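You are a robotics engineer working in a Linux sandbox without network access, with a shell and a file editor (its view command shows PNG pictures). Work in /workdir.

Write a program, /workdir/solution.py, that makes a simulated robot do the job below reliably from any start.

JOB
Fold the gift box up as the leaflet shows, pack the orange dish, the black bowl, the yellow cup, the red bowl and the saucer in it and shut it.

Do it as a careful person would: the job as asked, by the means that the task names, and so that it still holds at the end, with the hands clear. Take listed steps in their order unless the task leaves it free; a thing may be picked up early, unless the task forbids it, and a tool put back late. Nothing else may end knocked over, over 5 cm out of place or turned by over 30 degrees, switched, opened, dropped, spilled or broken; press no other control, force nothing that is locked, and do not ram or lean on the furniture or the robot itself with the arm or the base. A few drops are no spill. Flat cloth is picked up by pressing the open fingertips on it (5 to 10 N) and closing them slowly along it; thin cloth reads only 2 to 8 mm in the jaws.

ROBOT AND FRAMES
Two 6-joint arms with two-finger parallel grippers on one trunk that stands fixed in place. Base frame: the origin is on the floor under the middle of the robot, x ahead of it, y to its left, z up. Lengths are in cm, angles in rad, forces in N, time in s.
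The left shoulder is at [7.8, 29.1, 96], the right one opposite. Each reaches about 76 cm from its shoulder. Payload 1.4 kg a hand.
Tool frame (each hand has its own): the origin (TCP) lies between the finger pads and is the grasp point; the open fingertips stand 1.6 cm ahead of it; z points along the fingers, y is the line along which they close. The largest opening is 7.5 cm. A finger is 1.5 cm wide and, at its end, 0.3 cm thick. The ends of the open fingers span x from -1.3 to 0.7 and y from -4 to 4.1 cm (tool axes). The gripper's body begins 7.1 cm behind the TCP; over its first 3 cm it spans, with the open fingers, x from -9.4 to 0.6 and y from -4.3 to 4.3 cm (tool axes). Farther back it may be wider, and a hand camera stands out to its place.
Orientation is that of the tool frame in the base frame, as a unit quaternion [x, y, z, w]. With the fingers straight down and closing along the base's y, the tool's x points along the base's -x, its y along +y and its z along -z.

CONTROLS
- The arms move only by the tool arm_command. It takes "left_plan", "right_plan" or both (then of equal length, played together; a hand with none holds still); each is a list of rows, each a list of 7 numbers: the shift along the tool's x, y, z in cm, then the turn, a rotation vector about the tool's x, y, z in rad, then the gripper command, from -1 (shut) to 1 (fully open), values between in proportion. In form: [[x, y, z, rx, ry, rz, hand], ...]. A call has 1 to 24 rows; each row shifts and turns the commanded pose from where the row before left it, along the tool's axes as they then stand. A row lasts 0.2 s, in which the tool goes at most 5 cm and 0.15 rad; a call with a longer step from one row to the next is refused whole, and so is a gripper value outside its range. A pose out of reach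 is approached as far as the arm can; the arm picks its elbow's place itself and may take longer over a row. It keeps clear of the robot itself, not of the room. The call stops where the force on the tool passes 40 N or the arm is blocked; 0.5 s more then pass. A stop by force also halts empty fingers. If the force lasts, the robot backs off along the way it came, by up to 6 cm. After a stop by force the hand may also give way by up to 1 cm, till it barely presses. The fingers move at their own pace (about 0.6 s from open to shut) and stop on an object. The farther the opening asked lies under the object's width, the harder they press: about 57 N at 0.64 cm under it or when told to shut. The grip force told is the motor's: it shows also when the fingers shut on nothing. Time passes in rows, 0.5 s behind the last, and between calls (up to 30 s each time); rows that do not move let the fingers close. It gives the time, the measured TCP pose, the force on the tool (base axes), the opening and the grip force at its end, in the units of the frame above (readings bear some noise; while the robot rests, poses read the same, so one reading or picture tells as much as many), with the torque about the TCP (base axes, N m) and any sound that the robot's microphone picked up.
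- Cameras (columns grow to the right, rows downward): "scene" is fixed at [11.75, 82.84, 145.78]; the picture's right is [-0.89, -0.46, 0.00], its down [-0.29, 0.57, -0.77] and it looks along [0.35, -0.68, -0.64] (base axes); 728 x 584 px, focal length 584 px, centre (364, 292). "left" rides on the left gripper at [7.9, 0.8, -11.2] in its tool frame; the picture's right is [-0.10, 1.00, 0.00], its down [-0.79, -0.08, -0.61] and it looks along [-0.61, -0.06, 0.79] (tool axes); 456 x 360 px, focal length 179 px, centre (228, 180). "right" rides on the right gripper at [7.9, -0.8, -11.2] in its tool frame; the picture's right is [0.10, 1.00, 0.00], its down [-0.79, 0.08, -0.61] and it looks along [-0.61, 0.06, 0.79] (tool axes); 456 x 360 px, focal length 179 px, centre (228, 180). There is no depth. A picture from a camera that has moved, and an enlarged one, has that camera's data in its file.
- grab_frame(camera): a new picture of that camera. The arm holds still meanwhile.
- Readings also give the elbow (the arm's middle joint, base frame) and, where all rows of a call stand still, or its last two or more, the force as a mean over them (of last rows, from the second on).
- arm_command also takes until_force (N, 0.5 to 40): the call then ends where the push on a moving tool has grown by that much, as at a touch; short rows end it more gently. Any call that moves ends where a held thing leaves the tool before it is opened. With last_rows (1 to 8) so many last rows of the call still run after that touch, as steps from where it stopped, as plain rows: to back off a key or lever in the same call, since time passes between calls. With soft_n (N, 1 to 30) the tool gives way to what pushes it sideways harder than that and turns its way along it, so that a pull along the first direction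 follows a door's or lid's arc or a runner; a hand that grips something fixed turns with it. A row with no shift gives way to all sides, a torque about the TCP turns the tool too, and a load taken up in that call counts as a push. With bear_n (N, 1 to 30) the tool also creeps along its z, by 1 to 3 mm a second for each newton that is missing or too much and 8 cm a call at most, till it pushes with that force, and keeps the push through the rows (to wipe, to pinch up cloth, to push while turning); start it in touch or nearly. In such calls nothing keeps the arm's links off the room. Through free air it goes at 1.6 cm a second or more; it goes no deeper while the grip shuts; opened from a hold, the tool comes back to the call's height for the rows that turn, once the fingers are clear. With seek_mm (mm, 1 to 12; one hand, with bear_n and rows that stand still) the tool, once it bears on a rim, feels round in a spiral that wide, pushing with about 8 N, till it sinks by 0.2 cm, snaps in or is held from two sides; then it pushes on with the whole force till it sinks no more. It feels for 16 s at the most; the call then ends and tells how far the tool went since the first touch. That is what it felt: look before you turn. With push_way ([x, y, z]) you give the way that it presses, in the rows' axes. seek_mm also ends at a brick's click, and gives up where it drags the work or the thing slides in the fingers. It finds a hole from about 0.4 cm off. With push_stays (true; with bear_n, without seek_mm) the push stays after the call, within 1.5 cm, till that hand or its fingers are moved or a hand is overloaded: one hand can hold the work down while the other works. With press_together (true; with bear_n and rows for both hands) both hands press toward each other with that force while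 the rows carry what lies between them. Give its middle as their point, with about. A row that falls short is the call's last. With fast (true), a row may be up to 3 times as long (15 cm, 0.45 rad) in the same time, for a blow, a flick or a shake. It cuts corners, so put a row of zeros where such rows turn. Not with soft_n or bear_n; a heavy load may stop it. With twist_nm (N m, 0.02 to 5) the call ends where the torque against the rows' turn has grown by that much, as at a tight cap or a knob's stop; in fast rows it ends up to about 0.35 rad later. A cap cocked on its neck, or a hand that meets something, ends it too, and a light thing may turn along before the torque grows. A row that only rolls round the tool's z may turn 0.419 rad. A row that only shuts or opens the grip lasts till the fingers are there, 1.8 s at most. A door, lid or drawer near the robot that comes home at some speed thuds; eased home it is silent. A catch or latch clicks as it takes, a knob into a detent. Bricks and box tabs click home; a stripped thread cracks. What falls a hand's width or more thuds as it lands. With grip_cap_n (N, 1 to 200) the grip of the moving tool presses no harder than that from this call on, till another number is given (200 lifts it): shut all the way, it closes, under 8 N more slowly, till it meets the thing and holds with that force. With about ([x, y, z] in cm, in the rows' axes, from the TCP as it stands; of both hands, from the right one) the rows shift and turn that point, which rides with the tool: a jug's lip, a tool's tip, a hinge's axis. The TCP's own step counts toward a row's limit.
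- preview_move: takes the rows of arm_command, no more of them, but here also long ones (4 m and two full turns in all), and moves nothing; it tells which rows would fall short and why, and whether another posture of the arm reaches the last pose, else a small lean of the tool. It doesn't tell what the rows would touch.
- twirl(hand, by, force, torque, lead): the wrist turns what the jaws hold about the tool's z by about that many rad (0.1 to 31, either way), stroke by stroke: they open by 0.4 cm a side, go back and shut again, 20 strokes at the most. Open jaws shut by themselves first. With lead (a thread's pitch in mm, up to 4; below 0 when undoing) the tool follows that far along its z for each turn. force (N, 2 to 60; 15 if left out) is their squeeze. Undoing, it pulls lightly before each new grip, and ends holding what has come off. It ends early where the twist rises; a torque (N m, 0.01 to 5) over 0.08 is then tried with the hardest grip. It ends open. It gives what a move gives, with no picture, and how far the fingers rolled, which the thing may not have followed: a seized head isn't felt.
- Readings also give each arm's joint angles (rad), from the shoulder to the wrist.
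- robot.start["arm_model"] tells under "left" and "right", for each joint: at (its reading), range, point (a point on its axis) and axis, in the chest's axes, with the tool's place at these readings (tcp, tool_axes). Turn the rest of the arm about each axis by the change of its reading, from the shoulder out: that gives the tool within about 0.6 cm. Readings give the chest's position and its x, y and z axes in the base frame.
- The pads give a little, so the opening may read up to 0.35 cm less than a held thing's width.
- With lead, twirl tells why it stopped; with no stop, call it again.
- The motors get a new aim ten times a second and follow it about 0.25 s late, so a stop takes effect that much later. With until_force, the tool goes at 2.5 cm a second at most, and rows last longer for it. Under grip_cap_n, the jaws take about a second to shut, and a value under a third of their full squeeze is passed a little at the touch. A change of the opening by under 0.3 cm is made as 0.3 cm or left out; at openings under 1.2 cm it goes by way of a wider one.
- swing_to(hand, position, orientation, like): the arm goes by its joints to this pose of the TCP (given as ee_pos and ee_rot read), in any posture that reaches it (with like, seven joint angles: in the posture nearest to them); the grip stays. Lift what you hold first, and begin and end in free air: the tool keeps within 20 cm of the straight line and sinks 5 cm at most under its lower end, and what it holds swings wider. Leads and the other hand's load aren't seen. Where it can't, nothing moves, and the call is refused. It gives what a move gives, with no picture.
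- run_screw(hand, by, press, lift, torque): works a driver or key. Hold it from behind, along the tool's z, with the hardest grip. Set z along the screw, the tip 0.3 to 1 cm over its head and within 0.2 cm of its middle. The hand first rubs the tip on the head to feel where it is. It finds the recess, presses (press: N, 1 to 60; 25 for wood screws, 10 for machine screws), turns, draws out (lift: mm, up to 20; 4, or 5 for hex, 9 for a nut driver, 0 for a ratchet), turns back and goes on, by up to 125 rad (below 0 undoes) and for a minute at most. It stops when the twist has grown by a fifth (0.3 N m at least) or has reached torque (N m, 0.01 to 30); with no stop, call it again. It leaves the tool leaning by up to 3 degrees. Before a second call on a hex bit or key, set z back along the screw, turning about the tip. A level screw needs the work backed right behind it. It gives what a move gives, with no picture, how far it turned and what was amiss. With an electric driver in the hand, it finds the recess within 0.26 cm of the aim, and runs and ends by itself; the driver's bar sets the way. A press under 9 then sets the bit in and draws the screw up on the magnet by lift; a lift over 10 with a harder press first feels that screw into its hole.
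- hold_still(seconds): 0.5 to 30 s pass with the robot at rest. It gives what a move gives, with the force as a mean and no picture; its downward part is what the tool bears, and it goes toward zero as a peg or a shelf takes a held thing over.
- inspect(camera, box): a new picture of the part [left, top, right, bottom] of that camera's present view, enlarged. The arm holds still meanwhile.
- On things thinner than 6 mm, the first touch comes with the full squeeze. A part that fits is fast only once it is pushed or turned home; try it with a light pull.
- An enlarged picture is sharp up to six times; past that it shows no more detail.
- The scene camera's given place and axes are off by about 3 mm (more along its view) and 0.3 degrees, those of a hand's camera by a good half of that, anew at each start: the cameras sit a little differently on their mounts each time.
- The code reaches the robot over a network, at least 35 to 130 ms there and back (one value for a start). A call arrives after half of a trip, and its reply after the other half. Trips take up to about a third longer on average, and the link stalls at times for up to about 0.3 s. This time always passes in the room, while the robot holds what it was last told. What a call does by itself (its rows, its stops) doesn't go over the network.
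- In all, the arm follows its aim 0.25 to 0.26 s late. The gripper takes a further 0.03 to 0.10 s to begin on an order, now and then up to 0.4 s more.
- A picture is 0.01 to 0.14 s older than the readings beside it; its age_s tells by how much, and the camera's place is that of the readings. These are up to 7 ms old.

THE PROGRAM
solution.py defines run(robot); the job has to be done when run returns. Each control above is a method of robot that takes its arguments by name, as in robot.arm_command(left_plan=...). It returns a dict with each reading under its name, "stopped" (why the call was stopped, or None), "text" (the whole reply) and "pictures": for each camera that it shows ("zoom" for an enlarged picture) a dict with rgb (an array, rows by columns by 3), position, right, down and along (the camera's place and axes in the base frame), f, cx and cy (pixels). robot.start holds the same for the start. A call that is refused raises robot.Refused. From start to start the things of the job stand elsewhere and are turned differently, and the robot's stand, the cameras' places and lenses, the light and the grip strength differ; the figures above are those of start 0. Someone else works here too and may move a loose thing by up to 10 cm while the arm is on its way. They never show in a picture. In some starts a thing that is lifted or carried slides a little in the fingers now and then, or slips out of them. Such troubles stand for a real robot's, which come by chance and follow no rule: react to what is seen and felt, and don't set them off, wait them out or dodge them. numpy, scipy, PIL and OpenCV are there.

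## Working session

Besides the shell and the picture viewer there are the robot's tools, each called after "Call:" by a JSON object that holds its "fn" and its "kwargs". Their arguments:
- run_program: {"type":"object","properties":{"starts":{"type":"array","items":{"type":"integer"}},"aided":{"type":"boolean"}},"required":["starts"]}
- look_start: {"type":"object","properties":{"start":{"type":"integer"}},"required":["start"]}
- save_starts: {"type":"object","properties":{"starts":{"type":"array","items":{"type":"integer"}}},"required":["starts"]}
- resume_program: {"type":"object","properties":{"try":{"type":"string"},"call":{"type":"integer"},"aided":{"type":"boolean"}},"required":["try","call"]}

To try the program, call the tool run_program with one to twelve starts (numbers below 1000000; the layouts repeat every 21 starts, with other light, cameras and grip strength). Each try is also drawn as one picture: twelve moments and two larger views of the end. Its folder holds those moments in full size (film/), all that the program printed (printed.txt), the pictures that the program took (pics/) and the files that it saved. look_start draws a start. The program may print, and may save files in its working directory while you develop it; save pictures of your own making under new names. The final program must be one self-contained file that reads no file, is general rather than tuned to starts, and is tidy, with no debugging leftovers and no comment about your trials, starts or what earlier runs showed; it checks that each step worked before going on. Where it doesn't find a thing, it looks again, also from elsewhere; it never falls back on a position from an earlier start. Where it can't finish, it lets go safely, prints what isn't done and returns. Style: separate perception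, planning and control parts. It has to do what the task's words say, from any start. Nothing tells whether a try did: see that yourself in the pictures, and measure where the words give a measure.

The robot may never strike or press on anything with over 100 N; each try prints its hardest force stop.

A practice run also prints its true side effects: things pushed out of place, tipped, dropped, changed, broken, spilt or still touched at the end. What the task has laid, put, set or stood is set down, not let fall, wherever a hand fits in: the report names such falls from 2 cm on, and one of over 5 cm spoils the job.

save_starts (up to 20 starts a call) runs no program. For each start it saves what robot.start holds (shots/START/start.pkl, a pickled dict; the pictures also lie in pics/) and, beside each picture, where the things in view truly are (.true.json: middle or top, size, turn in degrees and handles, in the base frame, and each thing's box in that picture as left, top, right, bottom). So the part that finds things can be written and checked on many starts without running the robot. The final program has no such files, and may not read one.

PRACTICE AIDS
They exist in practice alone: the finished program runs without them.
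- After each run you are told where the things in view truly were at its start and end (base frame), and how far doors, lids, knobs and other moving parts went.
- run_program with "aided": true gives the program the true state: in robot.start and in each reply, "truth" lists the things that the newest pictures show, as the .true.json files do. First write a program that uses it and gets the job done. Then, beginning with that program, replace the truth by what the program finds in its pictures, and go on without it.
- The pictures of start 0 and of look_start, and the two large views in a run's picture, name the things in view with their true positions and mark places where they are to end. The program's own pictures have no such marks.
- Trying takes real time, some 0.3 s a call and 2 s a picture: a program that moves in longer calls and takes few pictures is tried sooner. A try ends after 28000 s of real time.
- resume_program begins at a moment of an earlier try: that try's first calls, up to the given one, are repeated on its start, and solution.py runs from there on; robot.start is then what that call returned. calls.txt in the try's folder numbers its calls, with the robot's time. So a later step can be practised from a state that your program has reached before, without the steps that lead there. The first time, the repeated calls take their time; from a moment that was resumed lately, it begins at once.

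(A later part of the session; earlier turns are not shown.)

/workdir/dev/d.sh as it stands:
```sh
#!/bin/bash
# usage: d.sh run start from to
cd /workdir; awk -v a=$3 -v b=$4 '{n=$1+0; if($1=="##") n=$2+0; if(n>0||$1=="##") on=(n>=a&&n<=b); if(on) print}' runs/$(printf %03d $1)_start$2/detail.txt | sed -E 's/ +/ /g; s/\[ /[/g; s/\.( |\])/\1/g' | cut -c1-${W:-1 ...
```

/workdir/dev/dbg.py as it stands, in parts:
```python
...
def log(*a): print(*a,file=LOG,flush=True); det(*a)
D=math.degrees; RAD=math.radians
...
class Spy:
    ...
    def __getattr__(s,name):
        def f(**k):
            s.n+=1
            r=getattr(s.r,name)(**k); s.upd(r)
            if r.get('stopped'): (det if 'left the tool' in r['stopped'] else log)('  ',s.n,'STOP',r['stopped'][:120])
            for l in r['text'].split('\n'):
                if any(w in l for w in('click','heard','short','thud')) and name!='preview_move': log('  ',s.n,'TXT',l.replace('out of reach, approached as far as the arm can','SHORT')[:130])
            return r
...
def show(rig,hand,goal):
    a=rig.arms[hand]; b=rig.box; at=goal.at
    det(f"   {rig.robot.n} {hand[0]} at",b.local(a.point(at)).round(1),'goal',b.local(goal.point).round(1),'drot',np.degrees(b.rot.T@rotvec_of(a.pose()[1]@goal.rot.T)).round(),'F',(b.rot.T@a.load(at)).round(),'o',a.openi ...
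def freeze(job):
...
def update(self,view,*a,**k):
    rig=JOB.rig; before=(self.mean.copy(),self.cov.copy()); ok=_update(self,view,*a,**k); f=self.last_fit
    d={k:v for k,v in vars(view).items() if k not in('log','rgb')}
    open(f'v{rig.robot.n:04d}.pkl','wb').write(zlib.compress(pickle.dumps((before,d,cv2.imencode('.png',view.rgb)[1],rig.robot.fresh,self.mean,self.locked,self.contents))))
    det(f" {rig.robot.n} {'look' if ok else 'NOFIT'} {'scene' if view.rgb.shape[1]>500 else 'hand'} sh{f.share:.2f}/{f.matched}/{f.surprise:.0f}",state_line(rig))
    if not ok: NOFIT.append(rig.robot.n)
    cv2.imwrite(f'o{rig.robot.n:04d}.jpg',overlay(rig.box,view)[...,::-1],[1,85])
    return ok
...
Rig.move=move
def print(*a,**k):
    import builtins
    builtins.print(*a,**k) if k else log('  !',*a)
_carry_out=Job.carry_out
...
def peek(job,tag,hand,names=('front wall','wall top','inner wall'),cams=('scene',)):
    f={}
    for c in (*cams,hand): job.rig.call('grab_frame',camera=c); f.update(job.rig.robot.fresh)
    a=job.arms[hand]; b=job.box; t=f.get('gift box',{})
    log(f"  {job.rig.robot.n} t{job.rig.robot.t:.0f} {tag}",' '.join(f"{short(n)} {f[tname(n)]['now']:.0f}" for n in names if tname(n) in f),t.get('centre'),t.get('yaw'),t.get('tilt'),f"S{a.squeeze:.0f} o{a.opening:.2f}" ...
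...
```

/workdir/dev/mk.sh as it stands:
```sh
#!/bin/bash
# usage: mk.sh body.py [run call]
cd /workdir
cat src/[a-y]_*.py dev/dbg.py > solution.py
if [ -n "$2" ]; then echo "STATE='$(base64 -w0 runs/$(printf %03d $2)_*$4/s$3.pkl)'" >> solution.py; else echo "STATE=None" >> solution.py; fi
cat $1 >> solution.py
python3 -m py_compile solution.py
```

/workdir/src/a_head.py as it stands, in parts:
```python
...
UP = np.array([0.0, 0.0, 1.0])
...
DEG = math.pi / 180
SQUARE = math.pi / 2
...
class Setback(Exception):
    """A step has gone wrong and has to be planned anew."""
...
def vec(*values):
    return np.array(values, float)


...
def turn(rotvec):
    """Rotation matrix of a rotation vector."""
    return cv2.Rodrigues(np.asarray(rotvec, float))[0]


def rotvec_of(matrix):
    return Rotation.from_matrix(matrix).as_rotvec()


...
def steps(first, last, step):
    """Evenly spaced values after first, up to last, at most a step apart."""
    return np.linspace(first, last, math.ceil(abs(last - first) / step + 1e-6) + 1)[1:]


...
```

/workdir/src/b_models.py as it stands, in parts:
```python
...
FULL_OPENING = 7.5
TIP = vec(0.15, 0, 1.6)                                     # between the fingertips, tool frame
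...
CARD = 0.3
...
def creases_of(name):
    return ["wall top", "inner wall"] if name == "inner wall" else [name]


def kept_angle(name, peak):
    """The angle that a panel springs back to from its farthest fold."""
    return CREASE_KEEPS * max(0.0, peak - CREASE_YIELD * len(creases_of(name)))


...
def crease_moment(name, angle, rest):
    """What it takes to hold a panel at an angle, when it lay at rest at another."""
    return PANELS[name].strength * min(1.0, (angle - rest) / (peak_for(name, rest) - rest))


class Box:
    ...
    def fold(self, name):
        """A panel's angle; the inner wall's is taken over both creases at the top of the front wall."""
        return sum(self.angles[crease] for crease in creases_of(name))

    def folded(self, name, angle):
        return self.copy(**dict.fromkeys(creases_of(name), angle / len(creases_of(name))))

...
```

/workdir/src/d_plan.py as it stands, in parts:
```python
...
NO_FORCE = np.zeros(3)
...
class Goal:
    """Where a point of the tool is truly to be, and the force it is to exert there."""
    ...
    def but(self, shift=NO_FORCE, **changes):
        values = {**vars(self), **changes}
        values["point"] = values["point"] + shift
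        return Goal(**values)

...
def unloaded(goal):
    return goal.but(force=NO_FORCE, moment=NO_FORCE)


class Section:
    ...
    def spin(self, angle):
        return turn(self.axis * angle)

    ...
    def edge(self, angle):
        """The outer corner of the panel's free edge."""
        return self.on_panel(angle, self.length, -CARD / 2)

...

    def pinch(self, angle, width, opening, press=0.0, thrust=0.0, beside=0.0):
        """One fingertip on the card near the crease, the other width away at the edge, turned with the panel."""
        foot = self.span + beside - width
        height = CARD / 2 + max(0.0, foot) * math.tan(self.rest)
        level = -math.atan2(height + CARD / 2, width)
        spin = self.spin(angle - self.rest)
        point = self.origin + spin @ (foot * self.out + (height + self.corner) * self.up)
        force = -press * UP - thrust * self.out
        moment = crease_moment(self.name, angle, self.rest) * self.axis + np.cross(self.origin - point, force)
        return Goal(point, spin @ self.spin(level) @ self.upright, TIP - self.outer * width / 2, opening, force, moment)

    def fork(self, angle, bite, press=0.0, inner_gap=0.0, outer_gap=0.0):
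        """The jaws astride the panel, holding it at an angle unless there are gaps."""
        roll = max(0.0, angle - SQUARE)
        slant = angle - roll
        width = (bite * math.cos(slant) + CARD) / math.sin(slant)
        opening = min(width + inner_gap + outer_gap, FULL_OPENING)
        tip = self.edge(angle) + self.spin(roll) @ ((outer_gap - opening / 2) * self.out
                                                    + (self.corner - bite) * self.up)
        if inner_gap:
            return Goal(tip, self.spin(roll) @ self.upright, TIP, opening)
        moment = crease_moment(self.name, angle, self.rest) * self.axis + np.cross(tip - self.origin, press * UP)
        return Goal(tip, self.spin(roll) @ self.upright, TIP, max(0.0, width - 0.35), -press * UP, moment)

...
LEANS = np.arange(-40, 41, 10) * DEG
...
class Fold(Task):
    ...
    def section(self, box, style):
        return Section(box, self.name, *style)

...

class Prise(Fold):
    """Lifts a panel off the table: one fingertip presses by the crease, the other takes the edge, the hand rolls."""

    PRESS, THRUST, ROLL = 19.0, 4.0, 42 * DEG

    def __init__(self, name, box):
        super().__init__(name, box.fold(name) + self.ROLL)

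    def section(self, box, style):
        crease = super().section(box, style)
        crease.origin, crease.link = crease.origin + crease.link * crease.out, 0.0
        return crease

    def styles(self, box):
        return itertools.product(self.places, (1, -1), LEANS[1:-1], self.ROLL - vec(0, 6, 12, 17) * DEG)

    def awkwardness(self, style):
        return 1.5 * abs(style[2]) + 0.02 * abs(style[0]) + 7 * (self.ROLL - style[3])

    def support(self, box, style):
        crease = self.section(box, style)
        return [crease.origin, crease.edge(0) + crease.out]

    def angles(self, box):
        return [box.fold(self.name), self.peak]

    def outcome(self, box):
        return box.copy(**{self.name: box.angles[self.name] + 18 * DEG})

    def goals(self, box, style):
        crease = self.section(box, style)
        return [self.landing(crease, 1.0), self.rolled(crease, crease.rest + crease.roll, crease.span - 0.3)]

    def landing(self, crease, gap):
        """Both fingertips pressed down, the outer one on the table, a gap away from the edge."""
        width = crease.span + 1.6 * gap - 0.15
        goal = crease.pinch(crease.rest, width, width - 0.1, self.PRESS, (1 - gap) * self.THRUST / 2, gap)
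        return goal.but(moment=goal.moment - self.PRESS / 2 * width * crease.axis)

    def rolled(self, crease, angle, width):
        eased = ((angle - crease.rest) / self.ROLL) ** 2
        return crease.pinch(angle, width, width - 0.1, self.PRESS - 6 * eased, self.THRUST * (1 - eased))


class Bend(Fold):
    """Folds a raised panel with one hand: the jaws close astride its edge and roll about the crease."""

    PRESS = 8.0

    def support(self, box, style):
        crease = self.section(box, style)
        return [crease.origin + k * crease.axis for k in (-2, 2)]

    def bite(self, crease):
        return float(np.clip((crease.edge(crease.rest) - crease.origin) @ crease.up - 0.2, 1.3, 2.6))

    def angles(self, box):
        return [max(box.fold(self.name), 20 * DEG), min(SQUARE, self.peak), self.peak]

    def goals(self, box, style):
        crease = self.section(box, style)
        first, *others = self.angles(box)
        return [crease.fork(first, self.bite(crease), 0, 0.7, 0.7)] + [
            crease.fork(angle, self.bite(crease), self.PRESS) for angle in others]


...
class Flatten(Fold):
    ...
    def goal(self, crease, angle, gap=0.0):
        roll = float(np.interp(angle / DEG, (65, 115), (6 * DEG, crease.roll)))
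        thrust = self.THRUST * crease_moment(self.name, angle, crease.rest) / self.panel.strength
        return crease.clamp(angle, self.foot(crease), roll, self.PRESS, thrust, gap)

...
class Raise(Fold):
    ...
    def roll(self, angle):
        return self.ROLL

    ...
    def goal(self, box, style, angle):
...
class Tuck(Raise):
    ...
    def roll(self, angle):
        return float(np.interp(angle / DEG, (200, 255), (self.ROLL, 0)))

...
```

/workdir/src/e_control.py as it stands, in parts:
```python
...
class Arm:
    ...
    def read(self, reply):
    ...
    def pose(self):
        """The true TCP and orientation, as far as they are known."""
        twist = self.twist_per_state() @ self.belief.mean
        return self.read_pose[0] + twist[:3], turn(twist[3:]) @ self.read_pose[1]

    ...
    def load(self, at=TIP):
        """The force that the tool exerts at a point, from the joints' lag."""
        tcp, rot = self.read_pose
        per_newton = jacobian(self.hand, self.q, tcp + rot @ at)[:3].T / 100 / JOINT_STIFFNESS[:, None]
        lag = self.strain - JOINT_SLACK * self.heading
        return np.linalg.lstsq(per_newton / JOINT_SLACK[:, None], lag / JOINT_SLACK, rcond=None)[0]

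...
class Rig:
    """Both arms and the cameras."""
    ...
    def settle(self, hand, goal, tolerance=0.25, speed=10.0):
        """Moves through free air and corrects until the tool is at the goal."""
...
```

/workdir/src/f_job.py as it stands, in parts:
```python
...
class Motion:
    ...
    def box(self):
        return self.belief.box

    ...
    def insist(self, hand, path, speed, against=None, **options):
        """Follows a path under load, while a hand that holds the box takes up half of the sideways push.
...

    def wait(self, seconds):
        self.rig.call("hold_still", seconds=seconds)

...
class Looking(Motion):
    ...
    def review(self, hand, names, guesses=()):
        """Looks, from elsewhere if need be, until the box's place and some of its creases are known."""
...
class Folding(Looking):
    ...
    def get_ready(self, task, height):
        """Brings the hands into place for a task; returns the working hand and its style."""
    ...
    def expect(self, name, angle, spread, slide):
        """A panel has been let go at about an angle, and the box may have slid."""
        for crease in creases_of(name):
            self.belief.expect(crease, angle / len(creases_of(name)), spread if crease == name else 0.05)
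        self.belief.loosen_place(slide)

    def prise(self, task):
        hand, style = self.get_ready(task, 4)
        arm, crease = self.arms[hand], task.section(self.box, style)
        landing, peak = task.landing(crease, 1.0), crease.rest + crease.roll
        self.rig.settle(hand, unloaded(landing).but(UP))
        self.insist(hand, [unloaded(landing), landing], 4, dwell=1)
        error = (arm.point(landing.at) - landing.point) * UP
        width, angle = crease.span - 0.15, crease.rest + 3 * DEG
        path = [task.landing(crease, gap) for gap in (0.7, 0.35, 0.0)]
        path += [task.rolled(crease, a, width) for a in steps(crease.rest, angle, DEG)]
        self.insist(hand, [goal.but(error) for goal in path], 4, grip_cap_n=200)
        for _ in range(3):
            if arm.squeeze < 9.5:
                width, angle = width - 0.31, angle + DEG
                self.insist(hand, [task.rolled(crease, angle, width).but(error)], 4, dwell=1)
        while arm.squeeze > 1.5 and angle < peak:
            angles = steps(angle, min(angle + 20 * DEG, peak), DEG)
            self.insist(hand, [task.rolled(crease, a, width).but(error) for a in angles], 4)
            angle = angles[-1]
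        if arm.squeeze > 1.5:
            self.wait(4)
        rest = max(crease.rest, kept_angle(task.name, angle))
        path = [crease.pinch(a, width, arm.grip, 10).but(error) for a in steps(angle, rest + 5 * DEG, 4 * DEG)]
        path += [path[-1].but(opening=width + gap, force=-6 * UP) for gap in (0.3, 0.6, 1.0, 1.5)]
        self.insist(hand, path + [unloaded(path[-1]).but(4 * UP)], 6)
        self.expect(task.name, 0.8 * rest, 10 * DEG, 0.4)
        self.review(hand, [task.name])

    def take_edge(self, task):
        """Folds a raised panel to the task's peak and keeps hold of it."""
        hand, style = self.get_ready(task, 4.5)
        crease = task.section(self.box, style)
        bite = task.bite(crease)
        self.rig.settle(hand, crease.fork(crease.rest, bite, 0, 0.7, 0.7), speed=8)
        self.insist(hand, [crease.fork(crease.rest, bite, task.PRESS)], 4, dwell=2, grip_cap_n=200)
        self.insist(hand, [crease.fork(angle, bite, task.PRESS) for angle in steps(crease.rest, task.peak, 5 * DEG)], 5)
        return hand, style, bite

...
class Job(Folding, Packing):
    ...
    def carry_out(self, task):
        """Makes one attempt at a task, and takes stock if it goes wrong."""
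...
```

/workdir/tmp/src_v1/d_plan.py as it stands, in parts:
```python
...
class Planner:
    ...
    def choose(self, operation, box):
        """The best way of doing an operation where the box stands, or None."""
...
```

```bash
cd /workdir; rm -rf src_bak2; cp -r src src_bak2; python3 - <<'E'
import re
p='src/d_plan.py'; s=open(p).read()
a=s.index("    def pinch(self, angle, width, opening"); b=s.index("    def fork(self")
s=s[:a]+'''    def chord(self, angle, foot):
        """Length and slope of the line from a fingertip on the card, a foot inside the crease, to the edge."""
        line = self.edge(angle) - self.origin + foot * self.out - CARD / 2 * self.up
        return np.linalg.norm(line), math.atan2(line @ self.up, line @ self.out)

    def pinch(self, foot, width, roll, press, thrust, lift):
        """One fingertip on the card a foot inside the crease, the other a width away and pushing up with some force."""
        point = self.origin - foot * self.out + (CARD / 2 + 0.25 * max(0.0, math.sin(roll)) + self.corner) * self.up
        return Goal(point, self.spin(roll) @ self.upright, TIP - self.outer * width / 2, width,
                    -press * UP - thrust * self.out, lift * width * self.axis)

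'''+s[b:]
a=s.index("class Prise(Fold):"); b=s.index("class Bend(Fold):")
s=s[:a]+'''class Prise(Fold):
    """Lifts a panel off the table: one fingertip presses inside the crease, the other takes the edge, the hand rolls."""

    PRESS, THRUST, SQUEEZE, GAP, ROLL = 18.0, 3.5, 12.0, 0.8, 40 * DEG

    def __init__(self, name, box):
        super().__init__(name, box.fold(name) + 50 * DEG)

    def styles(self, box):
        return itertools.product(self.places, (1, -1), LEANS[2:-2], self.ROLL - vec(0, 6, 12) * DEG)

    def awkwardness(self, style):
        return 3 * abs(style[2]) + 0.02 * abs(style[0]) + 5 * (self.ROLL - style[3])

    def support(self, box, style):
        crease = self.section(box, style)
        return [crease.origin - self.foot(crease) * crease.out, crease.edge(0) + crease.out]

    def angles(self, box):
        return [box.fold(self.name), self.peak]

    def outcome(self, box):
        return box.folded(self.name, box.fold(self.name) + 22 * DEG)

    def foot(self, crease):
        return min(2.0, FULL_OPENING - self.GAP - crease.span)

    def goals(self, box, style):
        crease = self.section(box, style)
        return [self.landing(crease, self.GAP), self.stroke(crease, self.foot(crease))[-1][1]]

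    def landing(self, crease, gap):
        """Both fingertips pressed down, the outer one on the table, a gap away from the edge."""
        foot = self.foot(crease)
        width = foot + crease.span + gap
        return crease.pinch(foot, width, -CARD / width, self.PRESS, 0.0, -0.3 * self.PRESS)

    def stroke(self, crease, foot):
        """The panel's angles and the hand's goals, as far as the hand may roll."""
        width, slope = crease.chord(crease.rest, foot)
        overlap, stages = min(slope + CARD / width, 0.06), []
        for angle in np.arange(crease.rest, SQUARE, 1.5 * DEG):
            width, slope = crease.chord(angle, foot)
            if slope - overlap < crease.roll:
                moment = crease_moment(self.name, angle, crease.rest) - self.SQUEEZE * foot * math.sin(slope)
                stages.append((angle, crease.pinch(foot, width, slope - overlap, self.PRESS, self.THRUST,
                                                   moment / crease.length)))
        return stages


'''+s[b:]
open(p,'w').write(s)
p='src/f_job.py'; s=open(p).read()
a=s.index("    def prise(self, task):"); b=s.index("    def take_edge(self")
s=s[:a]+'''    def prise(self, task):
        hand, style = self.get_ready(task, 4)
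        arm, crease = self.arms[hand], task.section(self.box, style)
        landing = task.landing(crease, task.GAP)
        self.land(hand, landing)
        path = [task.landing(crease, gap) for gap in steps(task.GAP, -0.2, 0.34)]
        shut = path[-1].opening - 1.6
        self.insist(hand, path + [path[-1].but(opening=shut + 0.8)], 4, dwell=4, grip_cap_n=task.SQUEEZE)
        if arm.squeeze < task.SQUEEZE / 2:
            raise Setback("the fingertip has missed the edge")
        stages = task.stroke(crease, arm.opening + 0.15 - crease.span)
        error = (arm.point(stages[0][1].at) - stages[0][1].point) * vec(1, 1, 0)
        self.insist(hand, [goal.but(error, opening=goal.opening - 0.7) for _, goal in stages], 4)
        held = arm.squeeze > task.SQUEEZE / 2
        rest = max(crease.rest, kept_angle(task.name, stages[-1][0]) * (1.0 if held else 0.5))
        if held:
            self.wait(4)
        path = [goal.but(error, opening=None) for angle, goal in stages[::-3] if angle > rest + 8 * DEG]
        path += [path[-1].but(opening=opening, force=-8 * UP, moment=NO_FORCE)
                 for opening in steps(arm.opening, FULL_OPENING, 0.4)]
        self.insist(hand, path + [unloaded(path[-1]), unloaded(path[-1]).but(4 * UP)], 6)
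        self.expect(task.name, rest, 10 * DEG, 0.4)
        self.review(hand, [task.name])

'''+s[b:]
s=s.replace('''    def wait(self, seconds):''','''    def land(self, hand, goal):
        """Brings a hand down on a spot, anew if friction in its joints has put it aside, and then loads it."""
        arm, offset = self.arms[hand], np.zeros(3)
        for _ in range(3):
            self.rig.settle(hand, unloaded(goal).but(offset + UP), 0.2, 8)
            self.insist(hand, [unloaded(goal).but(offset), goal.but(offset, force=0.2 * goal.force, moment=0.2 * goal.moment)],
                        4, dwell=1)
            miss = (arm.point(goal.at) - goal.point) * vec(1, 1, 0)
            if np.linalg.norm(miss) < 0.35:
                break
            offset -= 0.8 * miss
        self.insist(hand, [goal.but(offset)], 4, dwell=1)

    def wait(self, seconds):''')
open(p,'w').write(s)
E
cat > tmp/x2.py <<'E'
def main(job):
    for name in ['near side','far side','inner wall','near wing','far wing','flap']:
        for k in range(2):
            task=Prise(name,job.box)
            c=job.planner.choose(task,job.box)
            if c==math.inf: log(name,'no way'); break
            log(f'cost {c:.1f}')
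            job.carry_out(task)
            if job.box.fold(name)>12*DEG: break
E
dev/mk.sh tmp/x2.py; python3 - <<'E'
import pickle,glob,json
for i in range(21):
    t=json.load(open(glob.glob(f'/workdir/shots/{i}/pics/*scene*.true.json')[0]))
    t=t if isinstance(t,list) else t.get('things',t)
    b=[x for x in t if x['name']=='gift box'][0]
    print(i,b['centre'][:2],b['yaw'],end=' | ')
E
```

```text
0 [51.2, 4.3] 8.0 | 1 [46.9, 8.1] -1.0 | 2 [39.8, -2.5] -11.0 | 3 [51.2, -5.4] 6.0 | 4 [44.7, -2.4] -14.0 | 5 [29.5, -4.0] 22.0 | 6 [49.6, -12.3] 6.0 | 7 [47.8, -10.0] -12.0 | 8 [47.9, 3.6] 33.0 | 9 [43.9, -7.2] 12.0 | 10 [40.1, -16.2] 5.0 | 11 [51.8, -9.2] 19.0 | 12 [29.0, -5.3] -2.0 | 13 [46.7, -8.6] 11.0 | 14 [48.1, -16.5] -15.0 | 15 [49.4, -4.7] 7.0 | 16 [41.8, -14.6] -4.0 | 17 [50.0, -9.0] -16.0 | 18 [51.8, 2.6] 25.0 | 19 [45.2, -1.8] -13.0 | 20 [46.8, -17.4] -2.0 | 
```

Call:
{"fn": "run_program", "kwargs": {"starts": [1,10,11], "aided": true}}

```text
start 1: the program ran to its end; ended at 281 s after 109 calls; force stops 0; side effects: none; picture: runs/064_start1/film.png
truly, at the start (base frame, cm): gift box middle [46.9, 8.1, 74.1], turned -1.0 degrees; orange dish middle [35.5, -24.7, 74.9], turned -146.0 degrees; gift box inside top [46.9, 8.3, 74.3], turned -1.0 degrees; black bowl middle [45.4, -35.2, 75.0], turned -136.0 degrees; yellow cup middle [57.2, -22.0, 75.1], turned -6.0 degrees; red bowl middle [43.4, 53.2, 75.0], turned -4.0 degrees; saucer middle [29.4, 41.1, 74.8], turned 9.0 degrees; gift box left back ear middle [36.4, 19.5, 74.1], turned to 0.0 degrees (shut 90.0, open 0.0); gift box left side middle [36.2, 8.4, 74.1], turned to -0.0 degrees (shut 90.0, open 0.0); gift box left lid wing middle [37.7, 30.6, 74.1],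 turned to 0.0 degrees (shut 90.0, open 0.0); gift box back wall middle [47.1, 19.4, 74.1], turned to -0.0 degrees (shut 90.0, open 0.0); gift box left front ear middle [35.9, -2.9, 74.1], turned to -0.0 degrees (shut 90.0, open 0.0); gift box lid middle [47.4, 30.1, 74.1], turned to 0.0 degrees (shut 90.0, open 0.0); gift box front wall middle [46.6, -3.1, 74.1], turned to -0.0 degrees (shut 90.0, open 0.0); gift box wall top middle [46.6, -6.0, 74.1], turned to -0.0 degrees (shut 90.0, open 0.0); gift box right back ear middle [57.8, 19.1, 74.1], turned to 0.0 degrees (shut 90.0, open 0.0)
truly, at the end (base frame, cm): gift box middle [46.9, 7.3, 74.2], turned -1.0 degrees; orange dish middle [35.5, -24.7, 74.9], turned -146.0 degrees; gift box inside top [46.9, 7.4, 74.3], turned -1.0 degrees; black bowl middle [45.4, -35.2, 75.0], turned -136.0 degrees; yellow cup middle [57.2, -22.0, 75.1], turned -6.0 degrees; red bowl middle [43.4, 53.2, 75.0], turned -4.0 degrees; saucer middle [29.4, 41.1, 74.8], turned 9.0 degrees; gift box lid flap middle [47.3, 39.4, 74.6], turned to 13.0 degrees (shut 90.0, open 0.0); gift box lid middle [47.2, 29.2, 74.1], turned to 0.0 degrees (shut 90.0, open 0.0); gift box left lid wing middle [37.6, 29.6, 74.8], turned to 19.8 degrees (shut 90.0, open 0.0); gift box right lid wing middle [56.8, 29.4, 74.6], turned to 11.7 degrees (shut 90.0, open 0.0); gift box back wall middle [47.1, 18.5, 74.2], turned to -0.0 degrees (shut 90.0, open 0.0); gift box left back ear middle [36.4, 18.5, 74.8], turned to 0.0 degrees (shut 90.0, open 0.0); gift box right back ear middle [57.8, 18.3, 74.2], turned to 0.2 degrees (shut 90.0, open 0.0); gift box left side middle [36.3, 7.4, 74.8], turned to 14.0 degrees (shut 90.0, open 0.0); gift box right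 side middle [57.7, 7.1, 74.2], turned to 0.2 degrees (shut 90.0, open 0.0)
truly, parts that move: gift box left back ear turns from 90 (shut) to 0 (open) degrees: 0 at the start, 0 to 0.1 on the way, 0 at the end; gift box left side turns from 90 (shut) to 0 (open) degrees: -0 at the start, -0 to 34.7 on the way, 14 at the end; gift box left lid wing turns from 90 (shut) to 0 (open) degrees: 0 at the start, 0 to 40.3 on the way, 19.8 at the end; gift box back wall turns from 90 (shut) to 0 (open) degrees: -0 at the start, -0.2 to 0.1 on the way, -0 at the end; gift box left front ear turns from 90 (shut) to 0 (open) degrees: -0 at the start, -0 to -0 on the way, -0 at the end; gift box lid turns from 90 (shut) to 0 (open) degrees: 0 at the start, -0.1 to 0.1 on the way, 0 at the end; gift box front wall turns from 90 (shut) to 0 (open) degrees: -0 at the start, -0.1 to 0.1 on the way, -0 at the end; gift box wall top turns from 90 (shut) to 0 (open) degrees: -0 at the start, -0 to 36.3 on the way, 14.7 at the end

start 10: the program ran to its end; ended at 272 s after 120 calls; force stops 1, the hardest at 40 N; side effects: none; picture: runs/064_start10/film.png
truly, at the start (base frame, cm): gift box middle [40.1, -16.2, 74.1], turned 5.0 degrees; orange dish middle [41.8, -42.2, 74.9], turned -41.0 degrees; gift box inside top [40.1, -16.0, 74.3], turned 5.0 degrees; black bowl middle [30.1, -39.9, 75.0], turned -173.0 degrees; yellow cup middle [54.6, -53.0, 75.1], turned 9.0 degrees; red bowl middle [59.4, 13.5, 75.0], turned -95.0 degrees; saucer middle [48.7, 35.3, 74.8], turned -85.0 degrees; gift box lid flap middle [37.4, 15.9, 74.1], turned to 0.0 degrees (shut 90.0, open 0.0); gift box left front ear middle [30.4, -28.3, 74.1], turned to -0.0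 degrees (shut 90.0, open 0.0); gift box left lid wing middle [28.6, 5.2, 74.1], turned to 0.0 degrees (shut 90.0, open 0.0); gift box lid middle [38.3, 5.7, 74.1], turned to 0.0 degrees (shut 90.0, open 0.0); gift box inner wall middle [41.5, -33.1, 74.1], turned to -0.0 degrees (shut 90.0, open 0.0); gift box right lid wing middle [47.9, 6.8, 74.1], turned to 0.0 degrees (shut 90.0, open 0.0); gift box wall top middle [41.3, -30.3, 74.1], turned to -0.0 degrees (shut 90.0, open 0.0); gift box front wall middle [41.0, -27.4, 74.1], turned to -0.0 degrees (shut 90.0, open 0.0)
truly, at the end (base frame, cm): gift box middle [38.6, -15.9, 74.2], turned 5.0 degrees; orange dish middle [41.8, -42.2, 74.9], turned -41.0 degrees; gift box inside top [38.6, -15.7, 74.3], turned 5.0 degrees; black bowl middle [30.1, -39.9, 75.0], turned -173.0 degrees; yellow cup middle [54.6, -53.0, 75.1], turned 9.0 degrees; red bowl middle [59.4, 13.5, 75.0], turned -95.0 degrees; saucer middle [48.7, 35.3, 74.8], turned -85.0 degrees; gift box lid flap middle [35.8, 16.1, 74.6], turned to 12.4 degrees (shut 90.0, open 0.0); gift box lid middle [36.7, 6.0, 74.1], turned to 0.0 degrees (shut 90.0, open 0.0); gift box right lid wing middle [46.3, 7.1, 74.4], turned to 6.9 degrees (shut 90.0, open 0.0); gift box left lid wing middle [27.1, 5.5, 74.6], turned to 12.0 degrees (shut 90.0, open 0.0); gift box back wall middle [37.6, -4.7, 74.2], turned to -0.0 degrees (shut 90.0, open 0.0); gift box right back ear middle [48.3, -3.8, 74.3], turned to 0.1 degrees (shut 90.0, open 0.0); gift box left back ear middle [27.0, -5.7, 74.7], turned to 0.1 degrees (shut 90.0, open 0.0); gift box left front ear middle [29.0, -28.0, 74.7], turned to -0.0 degrees (shut 90.0, open 0.0); gift box inner wall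 middle [40.1, -32.7, 75.0], turned to 1.0 degrees (shut 90.0, open 0.0)
truly, parts that move: gift box lid flap turns from 90 (shut) to 0 (open) degrees: 0 at the start, 0 to 30.8 on the way, 12.4 at the end; gift box left front ear turns from 90 (shut) to 0 (open) degrees: -0 at the start, -0 to -0 on the way, -0 at the end; gift box left lid wing turns from 90 (shut) to 0 (open) degrees: 0 at the start, 0 to 30.4 on the way, 12 at the end; gift box lid turns from 90 (shut) to 0 (open) degrees: 0 at the start, -0.3 to 0.1 on the way, 0 at the end; gift box inner wall turns from 90 (shut) to 0 (open) degrees: -0 at the start, -1.2 to 14.9 on the way, 1 at the end; gift box right lid wing turns from 90 (shut) to 0 (open) degrees: 0 at the start, 0 to 6.9 on the way, 6.9 at the end; gift box wall top turns from 90 (shut) to 0 (open) degrees: -0 at the start, -0 to 34 on the way, 14.1 at the end; gift box front wall turns from 90 (shut) to 0 (open) degrees: -0 at the start, -0.2 to 0.3 on the way, -0 at the end

start 11: the program ran to its end; ended at 134 s after 48 calls; force stops 0; side effects: none; picture: runs/064_start11/film.png
truly, at the start (base frame, cm): gift box middle [51.8, -9.2, 74.1], turned 19.0 degrees; orange dish middle [48.4, -34.7, 74.9], turned 5.0 degrees; gift box inside top [51.7, -9.0, 74.3], turned 19.0 degrees; black bowl middle [72.3, -36.2, 75.0], turned 138.0 degrees; yellow cup middle [60.5, -34.8, 75.1], turned 158.0 degrees; red bowl middle [57.8, 27.0, 75.0], turned 52.0 degrees; saucer middle [75.0, 30.9, 74.8], turned 150.0 degrees; gift box lid flap middle [41.5, 21.3, 74.1], turned to 0.0 degrees (shut 90.0, open 0.0); gift box left lid wing middle [35.5, 8.8, 74.1], turned to 0.0 degrees (shut 90.0, open 0.0);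 gift box lid middle [44.8, 11.6, 74.1], turned to 0.0 degrees (shut 90.0, open 0.0); gift box left front ear middle [45.3, -23.2, 74.1], turned to -0.0 degrees (shut 90.0, open 0.0); gift box right lid wing middle [53.9, 15.0, 74.1], turned to 0.0 degrees (shut 90.0, open 0.0)
truly, at the end (base frame, cm): gift box middle [51.4, -9.1, 74.2], turned 19.0 degrees; orange dish middle [48.4, -34.7, 74.9], turned 5.0 degrees; gift box inside top [51.3, -9.0, 74.3], turned 19.0 degrees; black bowl middle [72.3, -36.2, 75.0], turned 138.0 degrees; yellow cup middle [60.5, -34.8, 75.1], turned 158.0 degrees; red bowl middle [57.8, 27.0, 75.0], turned 52.0 degrees; saucer middle [75.0, 30.9, 74.8], turned 150.0 degrees; gift box lid flap middle [40.8, 21.1, 74.9], turned to 20.1 degrees (shut 90.0, open 0.0); gift box lid middle [44.1, 11.6, 74.1], turned to 0.1 degrees (shut 90.0, open 0.0); gift box right lid wing middle [53.0, 15.0, 75.0], turned to 25.0 degrees (shut 90.0, open 0.0); gift box left lid wing middle [34.9, 8.7, 74.2], turned to 0.3 degrees (shut 90.0, open 0.0); gift box back wall middle [47.7, 1.5, 74.2], turned to -0.1 degrees (shut 90.0, open 0.0); gift box right back ear middle [57.8, 5.0, 74.2], turned to 0.2 degrees (shut 90.0, open 0.0); gift box left back ear middle [37.6, -2.1, 74.2], turned to 0.1 degrees (shut 90.0, open 0.0); gift box right side middle [61.5, -5.6, 74.2], turned to 0.1 degrees (shut 90.0, open 0.0); gift box left side middle [41.3, -12.7, 74.2], turned to 0.1 degrees (shut 90.0, open 0.0)
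truly, parts that move: gift box lid flap turns from 90 (shut) to 0 (open) degrees: 0 at the start, 0 to 40.7 on the way, 20.1 at the end; gift box left lid wing turns from 90 (shut) to 0 (open) degrees: 0 at the start, 0 to 0.3 on the way, 0.3 at the end; gift box lid turns from 90 (shut) to 0 (open) degrees: 0 at the start, 0 to 0.2 on the way, 0.1 at the end; gift box left front ear turns from 90 (shut) to 0 (open) degrees: -0 at the start, -0 to 0.1 on the way, 0.1 at the end; gift box right lid wing turns from 90 (shut) to 0 (open) degrees: 0 at the start, 0 to 53.5 on the way, 25 at the end; gift box inner wall turns from 90 (shut) to 0 (open) degrees: -0 at the start, -0.1 to 14.8 on the way, 3.3 at the end; gift box wall top turns from 90 (shut) to 0 (open) degrees: -0 at the start, -0 to 28.5 on the way, 11.7 at the end; gift box front wall turns from 90 (shut) to 0 (open) degrees: -0 at the start, -0.2 to -0 on the way, -0.1 at the end
```

```bash
cd /workdir; cat runs/064_start*/log.txt | cut -c1-150
```

```text
begin 47,8,-1(e0.3)  ['orange dish', 'black bowl', 'yellow cup', 'red bowl', 'saucer']
cost 1.7
0 Prise ns l(0.0,1.0,0.2,0.5) 31s 47,8,-1(e0.4) ns 14/14  
cost 4.1
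   19 STOP stopped in row 24 (left hand): the arm was blocked (hand on something outside); the commanded pose is now the measured o
  ! prise the far side: stopped in row 24 (left hand): the arm was blocked (hand on something outside); the commanded pose is now the measured one
11 Prise fs l(-5.8,1.0,-0.3,0.5) 33s 47,8,-1(e0.3) fs -1/0  
far side no way
cost 1.6
21 Prise iw r(1.5,1.0,0.3,0.6) 39s 47,8,-1(e0.2) iw 6±3/0  
cost 1.6
37 Prise iw r(0.0,1.0,0.3,0.6) 34s 47,7,-1(e0.2) wt 5±3/15 iw 10±3/1  
cost 1.8
54 Prise nw l(3.2,1.0,0.0,0.5) 39s 47,8,-1(e0.2) nw 21±3/20  
cost 1.5
   79 STOP stopped in row 6 (left hand): the arm was blocked (hand on something outside); the commanded pose is now the measured on
  ! prise the far wing: stopped in row 6 (left hand): the arm was blocked (hand on something outside); the commanded pose is now the measured one
68 Prise Fw l(-1.4,1.0,0.0,0.5) 33s 47,8,-1(e0.1) Fw 2/3  
cost 1.6
   96 STOP stopped in row 8 (left hand): the arm was blocked (hand on something outside); the commanded pose is now the measured on
  ! prise the far wing: stopped in row 8 (left hand): the arm was blocked (hand on something outside); the commanded pose is now the measured one
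81 Prise Fw l(0.4,-1.0,0.0,0.5) 36s 46,8,-1(e0.3) Fw 10±3/12  
cost 0.5
98 Prise flap l(0.0,-1.0,0.0,0.7) 35s 47,7,-1(e0.2) flap 15±3/13  
end 109 t281 wall 240
begin 40,-16,5(e0.2)  ['orange dish', 'black bowl', 'yellow cup', 'red bowl', 'saucer']
cost 1.3
0 Prise ns r(0.0,1.0,0.0,0.5) 35s 40,-16,5(e0.4) ns 14±2/13  
cost 1.1
   20 STOP stopped in row 4 (right hand): the force on the tool passed its limit at 40 N (the readings are from after the stop); th
  ! prise the far side: stopped in row 4 (right hand): the force on the tool passed its limit at 40 N (the readings are from after the stop); the comm
13 Prise fs r(0.0,1.0,0.0,0.5) 15s 40,-16,5(e0.2) fs -1±3/0  
cost 1.1
   35 STOP stopped in row 7 (right hand): the arm was blocked (hand on something outside); the commanded pose is now the measured o
  ! prise the far side: stopped in row 7 (right hand): the arm was blocked (hand on something outside); the commanded pose is now the measured one
22 Prise fs r(-5.8,1.0,0.0,0.6) 29s 39,-16,5(e0.1) fs 2/3  
cost 0.4
37 Prise iw r(0.0,1.0,0.0,0.7) 37s 39,-16,4(e0.3) iw 3±3/-1  
cost 0.6
53 Prise iw r(0.0,1.0,0.0,0.6) 30s 39,-15,4(e0.3) wt 4±3/14 iw 10±3/1  
cost 1.4
68 Prise nw l(-0.4,1.0,0.0,0.5) 36s 39,-15,4(e0.3) nw 14/12  
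cost 0.7
84 Prise Fw l(0.4,-1.0,0.0,0.7) 32s 39,-15,4(e0.2) Fw 2±3/0  
cost 0.7
96 Prise Fw l(0.4,-1.0,0.0,0.6) 31s 38,-16,5(e0.2) Fw 7/7  
cost 1.3
110 Prise flap l(0.0,-1.0,0.0,0.5) 27s 38,-16,5(e0.5) iw 11±3/1 flap 13±3/12  
end 120 t272 wall 239
begin 52,-9,19(e0.2)  ['black bowl', 'yellow cup', 'red bowl', 'saucer']
near side no way
far side no way
cost 0.6
0 Prise iw r(1.5,1.0,0.2,0.7) 36s 52,-9,19(e0.3) wt 5±3/12 iw 10±3/3  
near wing no way
cost 0.7
13 Prise Fw l(-3.2,-1.0,0.0,0.7) 36s 52,-9,19(e0.2) Fw 11±3/10  
cost 0.8
25 Prise Fw l(-3.2,-1.0,0.0,0.6) 28s 51,-9,20(e0.2) Fw 24/25  
cost 1.3
36 Prise flap l(0.0,-1.0,0.0,0.5) 34s 51,-9,20(e0.3) flap 20±3/20  
end 48 t134 wall 118
```

```bash
cd /workdir; dev/d.sh 64 10 0 36 | grep -v look; dev/d.sh 64 10 84 109 | grep -v look;  dev/d.sh 64 1 54 97| grep -v look
```

```text
## 0 Prise ns r(0.0,1.0,0.0,0.5) None
 7 r at [-6.6 -0.3 0.3] goal [-6.6 -0 0.3] drot [-1 -0 -0] F [-0 0 -2] o 7.5 0.0
 8 r at [-6.8 -0.3 0.2] goal [-6.6 -0 0.3] drot [-1 0 -1] F [2 1 -21] o 7.46 0.0
 9 r at [-7 -0.2 0.2] goal [-6.6 -0 0.3] drot [-1 1 -0] F [1 1 -19] o 6.15 13.2
 11 r at [-7.7 -0.5 0.4] goal [-7.1 -0.2 0.4] drot [-1 1 0] F [4 -0 -14] o 5.54 5.6
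 12 r at [-7 0 4.5] goal [-7.1 -0.2 4.4] drot [1 -1 0] F [-0 -1 1] o 7.5 0.1
0 Prise ns r(0.0,1.0,0.0,0.5) 35s 40,-16,5(e0.4) ns 14±2/13 
cost 1.1
## 13 Prise fs r(0.0,1.0,0.0,0.5) None
 20 STOP stopped in row 4 (right hand): the force on the tool passed its limit at 40 N (the readings are from after the stop); th
 ! prise the far side: stopped in row 4 (right hand): the force on the tool passed its limit at 40 N (the readings are from after the stop); the commanded pose is now the
13 Prise fs r(0.0,1.0,0.0,0.5) 15s 40,-16,5(e0.2) fs -1±3/0 
cost 1.1
## 22 Prise fs r(-5.8,1.0,0.0,0.6) None
 27 r at [6.3 6.2 -0.1] goal [6.6 5.8 0.3] drot [1 0 0] F [0 -0 -0] o 7.5 0.0
 31 r at [6.7 5.6 -0.1] goal [6.8 5.5 0.3] drot [0 0 -0] F [-0 -0 -1] o 7.5 0.1
 32 r at [6.8 5.7 -0.1] goal [6.8 5.5 0.3] drot [0 0 -0] F [-2 -0 -19] o 7.5 0.0
 33 r at [6.8 5.9 -0 ] goal [6.6 5.8 0.3] drot [0 -0 0] F [-1 -0 -17] o 6.38 13.0
 35 STOP stopped in row 7 (right hand): the arm was blocked (hand on something outside); the commanded pose is now the measured o
 ! prise the far side: stopped in row 7 (right hand): the arm was blocked (hand on something outside); the commanded pose is now the measured one
22 Prise fs r(-5.8,1.0,0.0,0.6) 29s 39,-16,5(e0.1) fs 2/3 
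cost 0.4
## 84 Prise Fw l(0.4,-1.0,0.0,0.7) None
 90 l at [5.6 21.5 0.2] goal [5.7 21.6 0.3] drot [-0 0 -0] F [-0 0 -1] o 7.06 0.0
 91 l at [5.7 21.3 0.2] goal [5.7 21.6 0.3] drot [-1 0 -0] F [-1 0 -17] o 7.04 0.2
 92 l at [5.9 21.3 0.2] goal [5.7 21.6 0.3] drot [-1 -0 -0] F [-1 0 -18] o 6.38 7.8
 94 l at [5.2 21.2 -0.1] goal [5.7 21.3 0.5] drot [-1 2 -0] F [-4 1 -15] o 4.79 0.0
 95 l at [5.8 21.7 4.5] goal [5.7 21.3 4.4] drot [1 -1 -0] F [-1 -1 1] o 7.46 0.1
84 Prise Fw l(0.4,-1.0,0.0,0.7) 32s 39,-15,4(e0.2) Fw 2±3/0 
cost 0.7
## 96 Prise Fw l(0.4,-1.0,0.0,0.6) None
 101 l at [5.9 21.4 0.2] goal [5.7 21.6 0.3] drot [-1 -0 0] F [-1 0 -3] o 7.06 0.1
 102 l at [5.9 21.2 0.2] goal [5.7 21.6 0.3] drot [-1 -0 -0] F [-1 0 -18] o 7.04 0.1
 103 l at [5.9 21.2 0.2] goal [5.7 21.6 0.3] drot [-1 -0 -0] F [-1 0 -15] o 6.1 13.1
 105 l at [5.5 21.1 -0 ] goal [5.8 21.2 0.4] drot [-1 1 -1] F [-5 0 -14] o 4.81 0.1
 106 l at [6.1 21.7 4.3] goal [5.8 21.2 4.3] drot [0 -0 -0] F [-1 -1 3] o 7.5 0.1
96 Prise Fw l(0.4,-1.0,0.0,0.6) 31s 38,-16,5(e0.2) Fw 7/7 
cost 1.3
## 54 Prise nw l(3.2,1.0,0.0,0.5) None
 61 l at [-6 25.3 0.3] goal [-5.7 25.2 0.3] drot [-0 0 0] F [-0 -1 0] o 7.23 0.1
 62 l at [-5.9 25.3 0.3] goal [-5.7 25.2 0.3] drot [-0 0 0] F [1 0 -17] o 7.21 0.1
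 63 l at [-6 25.3 0.3] goal [-5.7 25.2 0.3] drot [-0 0 0] F [1 -0 -17] o 5.87 7.8
 65 l at [-6.7 25.5 0.2] goal [-6.1 25.3 0.4] drot [1 1 0] F [4 -1 -16] o 5.16 7.1
 67 l at [-6.1 25.2 3.6] goal [-6.1 25.3 4.4] drot [-0 0 1] F [0 -0 1] o 7.46 0.1
54 Prise nw l(3.2,1.0,0.0,0.5) 39s 47,8,-1(e0.2) nw 21±3/20 
cost 1.5
## 68 Prise Fw l(-1.4,1.0,0.0,0.5) None
 75 l at [5.7 23.4 0.3] goal [5.7 23.4 0.3] drot [0 0 0] F [-0 0 -3] o 7.14 0.0
 76 l at [5.6 23.5 0.3] goal [5.7 23.4 0.3] drot [0 -0 0] F [-1 1 -12] o 7.15 0.0
 77 l at [5.8 23.5 0.3] goal [5.7 23.4 0.3] drot [0 -1 0] F [-1 1 -13] o 6.22 8.9
 79 STOP stopped in row 6 (left hand): the arm was blocked (hand on something outside); the commanded pose is now the measured on
 ! prise the far wing: stopped in row 6 (left hand): the arm was blocked (hand on something outside); the commanded pose is now the measured one
68 Prise Fw l(-1.4,1.0,0.0,0.5) 33s 47,8,-1(e0.1) Fw 2/3 
cost 1.6
## 81 Prise Fw l(0.4,-1.0,0.0,0.5) None
 88 l at [6 21.4 0.4] goal [5.7 21.6 0.3] drot [-1 -1 -0] F [-1 0 -3] o 7.21 0.0
 92 l at [5.4 21.7 0.3] goal [5.5 21.8 0.3] drot [0 0 -0] F [-0 0 -4] o 7.2 0.0
 93 l at [5.4 21.6 0.3] goal [5.5 21.8 0.3] drot [0 -0 -0] F [-1 -0 -15] o 7.2 0.0
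 94 l at [5.8 21.7 0.3] goal [5.7 21.6 0.3] drot [-0 -0 -0] F [-1 -0 -16] o 6.67 7.9
 96 STOP stopped in row 8 (left hand): the arm was blocked (hand on something outside); the commanded pose is now the measured on
 ! prise the far wing: stopped in row 8 (left hand): the arm was blocked (hand on something outside); the commanded pose is now the measured one
81 Prise Fw l(0.4,-1.0,0.0,0.5) 36s 46,8,-1(e0.3) Fw 10±3/12 
cost 0.5
```

```bash
cd /workdir; python3 - <<'E'
p='dev/dbg.py'; s=open(p).read()
s=s.replace('''def print(*a,**k):''','''_play=Rig.play
def play(self,plans,**k):
    n0=self.robot.n; ends={h:self.arms[h].aim_pose for h in plans}
    def dev(h,pose): a=self.arms[h]; return f"{h[0]} dev {(pose[0]-a.read_pose[0]).round(1)} {np.linalg.norm(pose[0]-a.read_pose[0]):.1f} {np.linalg.norm(rotvec_of(pose[1]@a.read_pose[1].T)):.2f} W{np.linalg.norm(a.wrench[:3]):.0f}"
    try: _play(self,plans,**k)
    except Setback as e:
        if 'stopped in row' in str(e) and 'left the' not in str(e):
            row=int(str(e).split()[3])+24*(self.robot.n-n0-1)
            for h,rows in plans.items():
                t,R=ends[h]
                for r in rows[row:][::-1]: R=R@turn(r[3:6]).T; t=t-R@vec(*r[:3])
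                log('     ',dev(h,(t,R)),row,len(rows))
        raise
    self.devs={h:dev(h,ends[h]) for h in plans}
Rig.play=play
def print(*a,**k):''')
s=s.replace("""'o',a.opening,a.squeeze)""","""'o',a.opening,a.squeeze,rig.devs[hand].split(']')[1])""")
s=s.replace("""log('  ',s.n,'STOP',r['stopped'][:120])""","XX").replace("""('  ',s.n,'STOP',r['stopped'][:120])""","""('  ',s.n,'STOP',r['stopped'][11:62])""")
s=s.replace("""builtins.print(*a,**k) if k else log('  !',*a)""","""builtins.print(*a,**k) if k else (det if 'stopped in' in str(a[0]) else log)('  !',*a)""")
open(p,'w').write(s)
E
cat > tmp/x3.py <<'E'
VAR={}
def prise(self, task):
    hand, style = self.get_ready(task, 4)
    task.PRESS=VAR['press']; task.THRUST=VAR['thrust']
    arm, crease = self.arms[hand], task.section(self.box, style)
    names=creases_of(task.name)
    landing = task.landing(crease, task.GAP)
    self.land(hand, landing)
    path = [task.landing(crease, gap) for gap in steps(task.GAP, -0.45, 0.34)]
    path = [g.but(force=g.force-task.THRUST*crease.out) for g in path]
    self.insist(hand, path, 4, dwell=1, grip_cap_n=200)
    peek(self,'closed',hand,names,())
    width=path[-1].opening; n=VAR['n']; peak=crease.rest+42*DEG; L=crease.length+crease.link
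    for k,angle in enumerate(np.linspace(crease.rest,peak,n+2)[1:]):
        if k: width-=0.31
        path=[]
        for a in steps(angle-(peak-crease.rest)/(n+1),angle,2*DEG):
            w=width+0.25
            foot=max(0,math.sqrt(w*w-(L*math.sin(a))**2)-L*math.cos(a))
            slope=crease.chord(a,foot)[1]
            eased=((a-crease.rest)/(peak-crease.rest))**2
            moment = crease_moment(task.name, a, crease.rest) - 10 * foot * math.sin(slope)
            path.append(crease.pinch(foot,width,slope,task.PRESS*(1-.15*eased),task.THRUST*(1-eased),moment/L))
        self.insist(hand,path,4)
        peek(self,f'a{D(angle):.0f} r{D(slope):.0f} w{width:.2f}',hand,names,())
        if arm.squeeze<1: break
    self.wait(3); peek(self,'held',hand,names,())
    path = [path[-1].but(opening=opening, force=-8 * UP, moment=NO_FORCE) for opening in steps(arm.opening, FULL_OPENING, 0.4)]
    self.insist(hand, path + [unloaded(path[-1]), unloaded(path[-1]).but(4 * UP)], 6)
    self.expect(task.name, 12*DEG, 10 * DEG, 0.4)
    self.review(hand, [task.name])
Job.SKILLS[Prise]=prise
def main(job):
    for name,press,thrust,n in [('far wing',13,2,4),('near wing',10,2,4),('far side',13,2,3),('near side',10,2,3),('flap',13,2,4)]:
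        VAR.update(press=press,thrust=thrust,n=n); Prise.PRESS=press
        task=Prise(name,job.box)
        c=job.planner.choose(task,job.box)
        if c==math.inf: log(name,'no way'); continue
        log(name,VAR)
        job.carry_out(task)
E
dev/mk.sh tmp/x3.py
```

```text
(no output)
```

Call:
{"fn": "run_program", "kwargs": {"starts": [10], "aided": true}}

```text
start 10: the program ran to its end; ended at 122 s after 86 calls; force stops 0; side effects: none; picture: runs/065_start10/film.png
truly, at the start (base frame, cm): gift box middle [40.1, -16.2, 74.1], turned 5.0 degrees; orange dish middle [41.8, -42.2, 74.9], turned -41.0 degrees; gift box inside top [40.1, -16.0, 74.3], turned 5.0 degrees; black bowl middle [30.1, -39.9, 75.0], turned -173.0 degrees; yellow cup middle [54.6, -53.0, 75.1], turned 9.0 degrees; red bowl middle [59.4, 13.5, 75.0], turned -95.0 degrees; saucer middle [48.7, 35.3, 74.8], turned -85.0 degrees; gift box lid flap middle [37.4, 15.9, 74.1], turned to 0.0 degrees (shut 90.0, open 0.0); gift box left front ear middle [30.4, -28.3, 74.1], turned to -0.0 degrees (shut 90.0, open 0.0); gift box left lid wing middle [28.6, 5.2, 74.1], turned to 0.0 degrees (shut 90.0, open 0.0); gift box lid middle [38.3, 5.7, 74.1], turned to 0.0 degrees (shut 90.0, open 0.0); gift box inner wall middle [41.5, -33.1, 74.1], turned to -0.0 degrees (shut 90.0, open 0.0); gift box right lid wing middle [47.9, 6.8, 74.1], turned to 0.0 degrees (shut 90.0, open 0.0); gift box wall top middle [41.3, -30.3, 74.1], turned to -0.0 degrees (shut 90.0, open 0.0); gift box front wall middle [41.0, -27.4, 74.1], turned to -0.0 degrees (shut 90.0, open 0.0)
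truly, at the end (base frame, cm): gift box middle [39.1, -16.5, 74.2], turned 4.0 degrees; orange dish middle [41.8, -42.2, 74.9], turned -41.0 degrees; gift box inside top [39.1, -16.3, 74.3], turned 4.0 degrees; black bowl middle [30.1, -39.9, 75.0], turned -173.0 degrees; yellow cup middle [54.6, -53.0, 75.1], turned 9.0 degrees; red bowl middle [59.4, 13.5, 75.0], turned -95.0 degrees; saucer middle [48.7, 35.3, 74.8], turned -85.0 degrees; gift box lid flap middle [36.7, 15.6, 74.2], turned to 0.2 degrees (shut 90.0, open 0.0); gift box lid middle [37.4, 5.4, 74.1], turned to 0.1 degrees (shut 90.0, open 0.0); gift box left lid wing middle [27.8, 5.0, 74.2], turned to 0.9 degrees (shut 90.0, open 0.0); gift box right lid wing middle [47.1, 6.5, 74.2], turned to 0.6 degrees (shut 90.0, open 0.0); gift box back wall middle [38.3, -5.3, 74.2], turned to -0.1 degrees (shut 90.0, open 0.0); gift box left back ear middle [27.6, -6.1, 74.2], turned to 0.2 degrees (shut 90.0, open 0.0); gift box right back ear middle [48.9, -4.5, 74.2], turned to 0.3 degrees (shut 90.0, open 0.0); gift box left front ear middle [29.3, -28.5, 74.2], turned to 0.3 degrees (shut 90.0, open 0.0); gift box inner wall middle [40.4, -33.4, 74.2], turned to -0.0 degrees (shut 90.0, open 0.0)
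truly, parts that move: gift box lid flap turns from 90 (shut) to 0 (open) degrees: 0 at the start, 0 to 8.7 on the way, 0.2 at the end; gift box left front ear turns from 90 (shut) to 0 (open) degrees: -0 at the start, -0 to 0.3 on the way, 0.3 at the end; gift box left lid wing turns from 90 (shut) to 0 (open) degrees: 0 at the start, 0 to 16 on the way, 0.9 at the end; gift box lid turns from 90 (shut) to 0 (open) degrees: 0 at the start, 0 to 0.1 on the way, 0.1 at the end; gift box inner wall turns from 90 (shut) to 0 (open) degrees: -0 at the start, -0 to -0 on the way, -0 at the end; gift box right lid wing turns from 90 (shut) to 0 (open) degrees: 0 at the start, 0 to 8.2 on the way, 0.6 at the end; gift box wall top turns from 90 (shut) to 0 (open) degrees: -0 at the start, -0 to -0 on the way, -0 at the end; gift box front wall turns from 90 (shut) to 0 (open) degrees: -0 at the start, -0 to 0.3 on the way, 0.1 at the end
```

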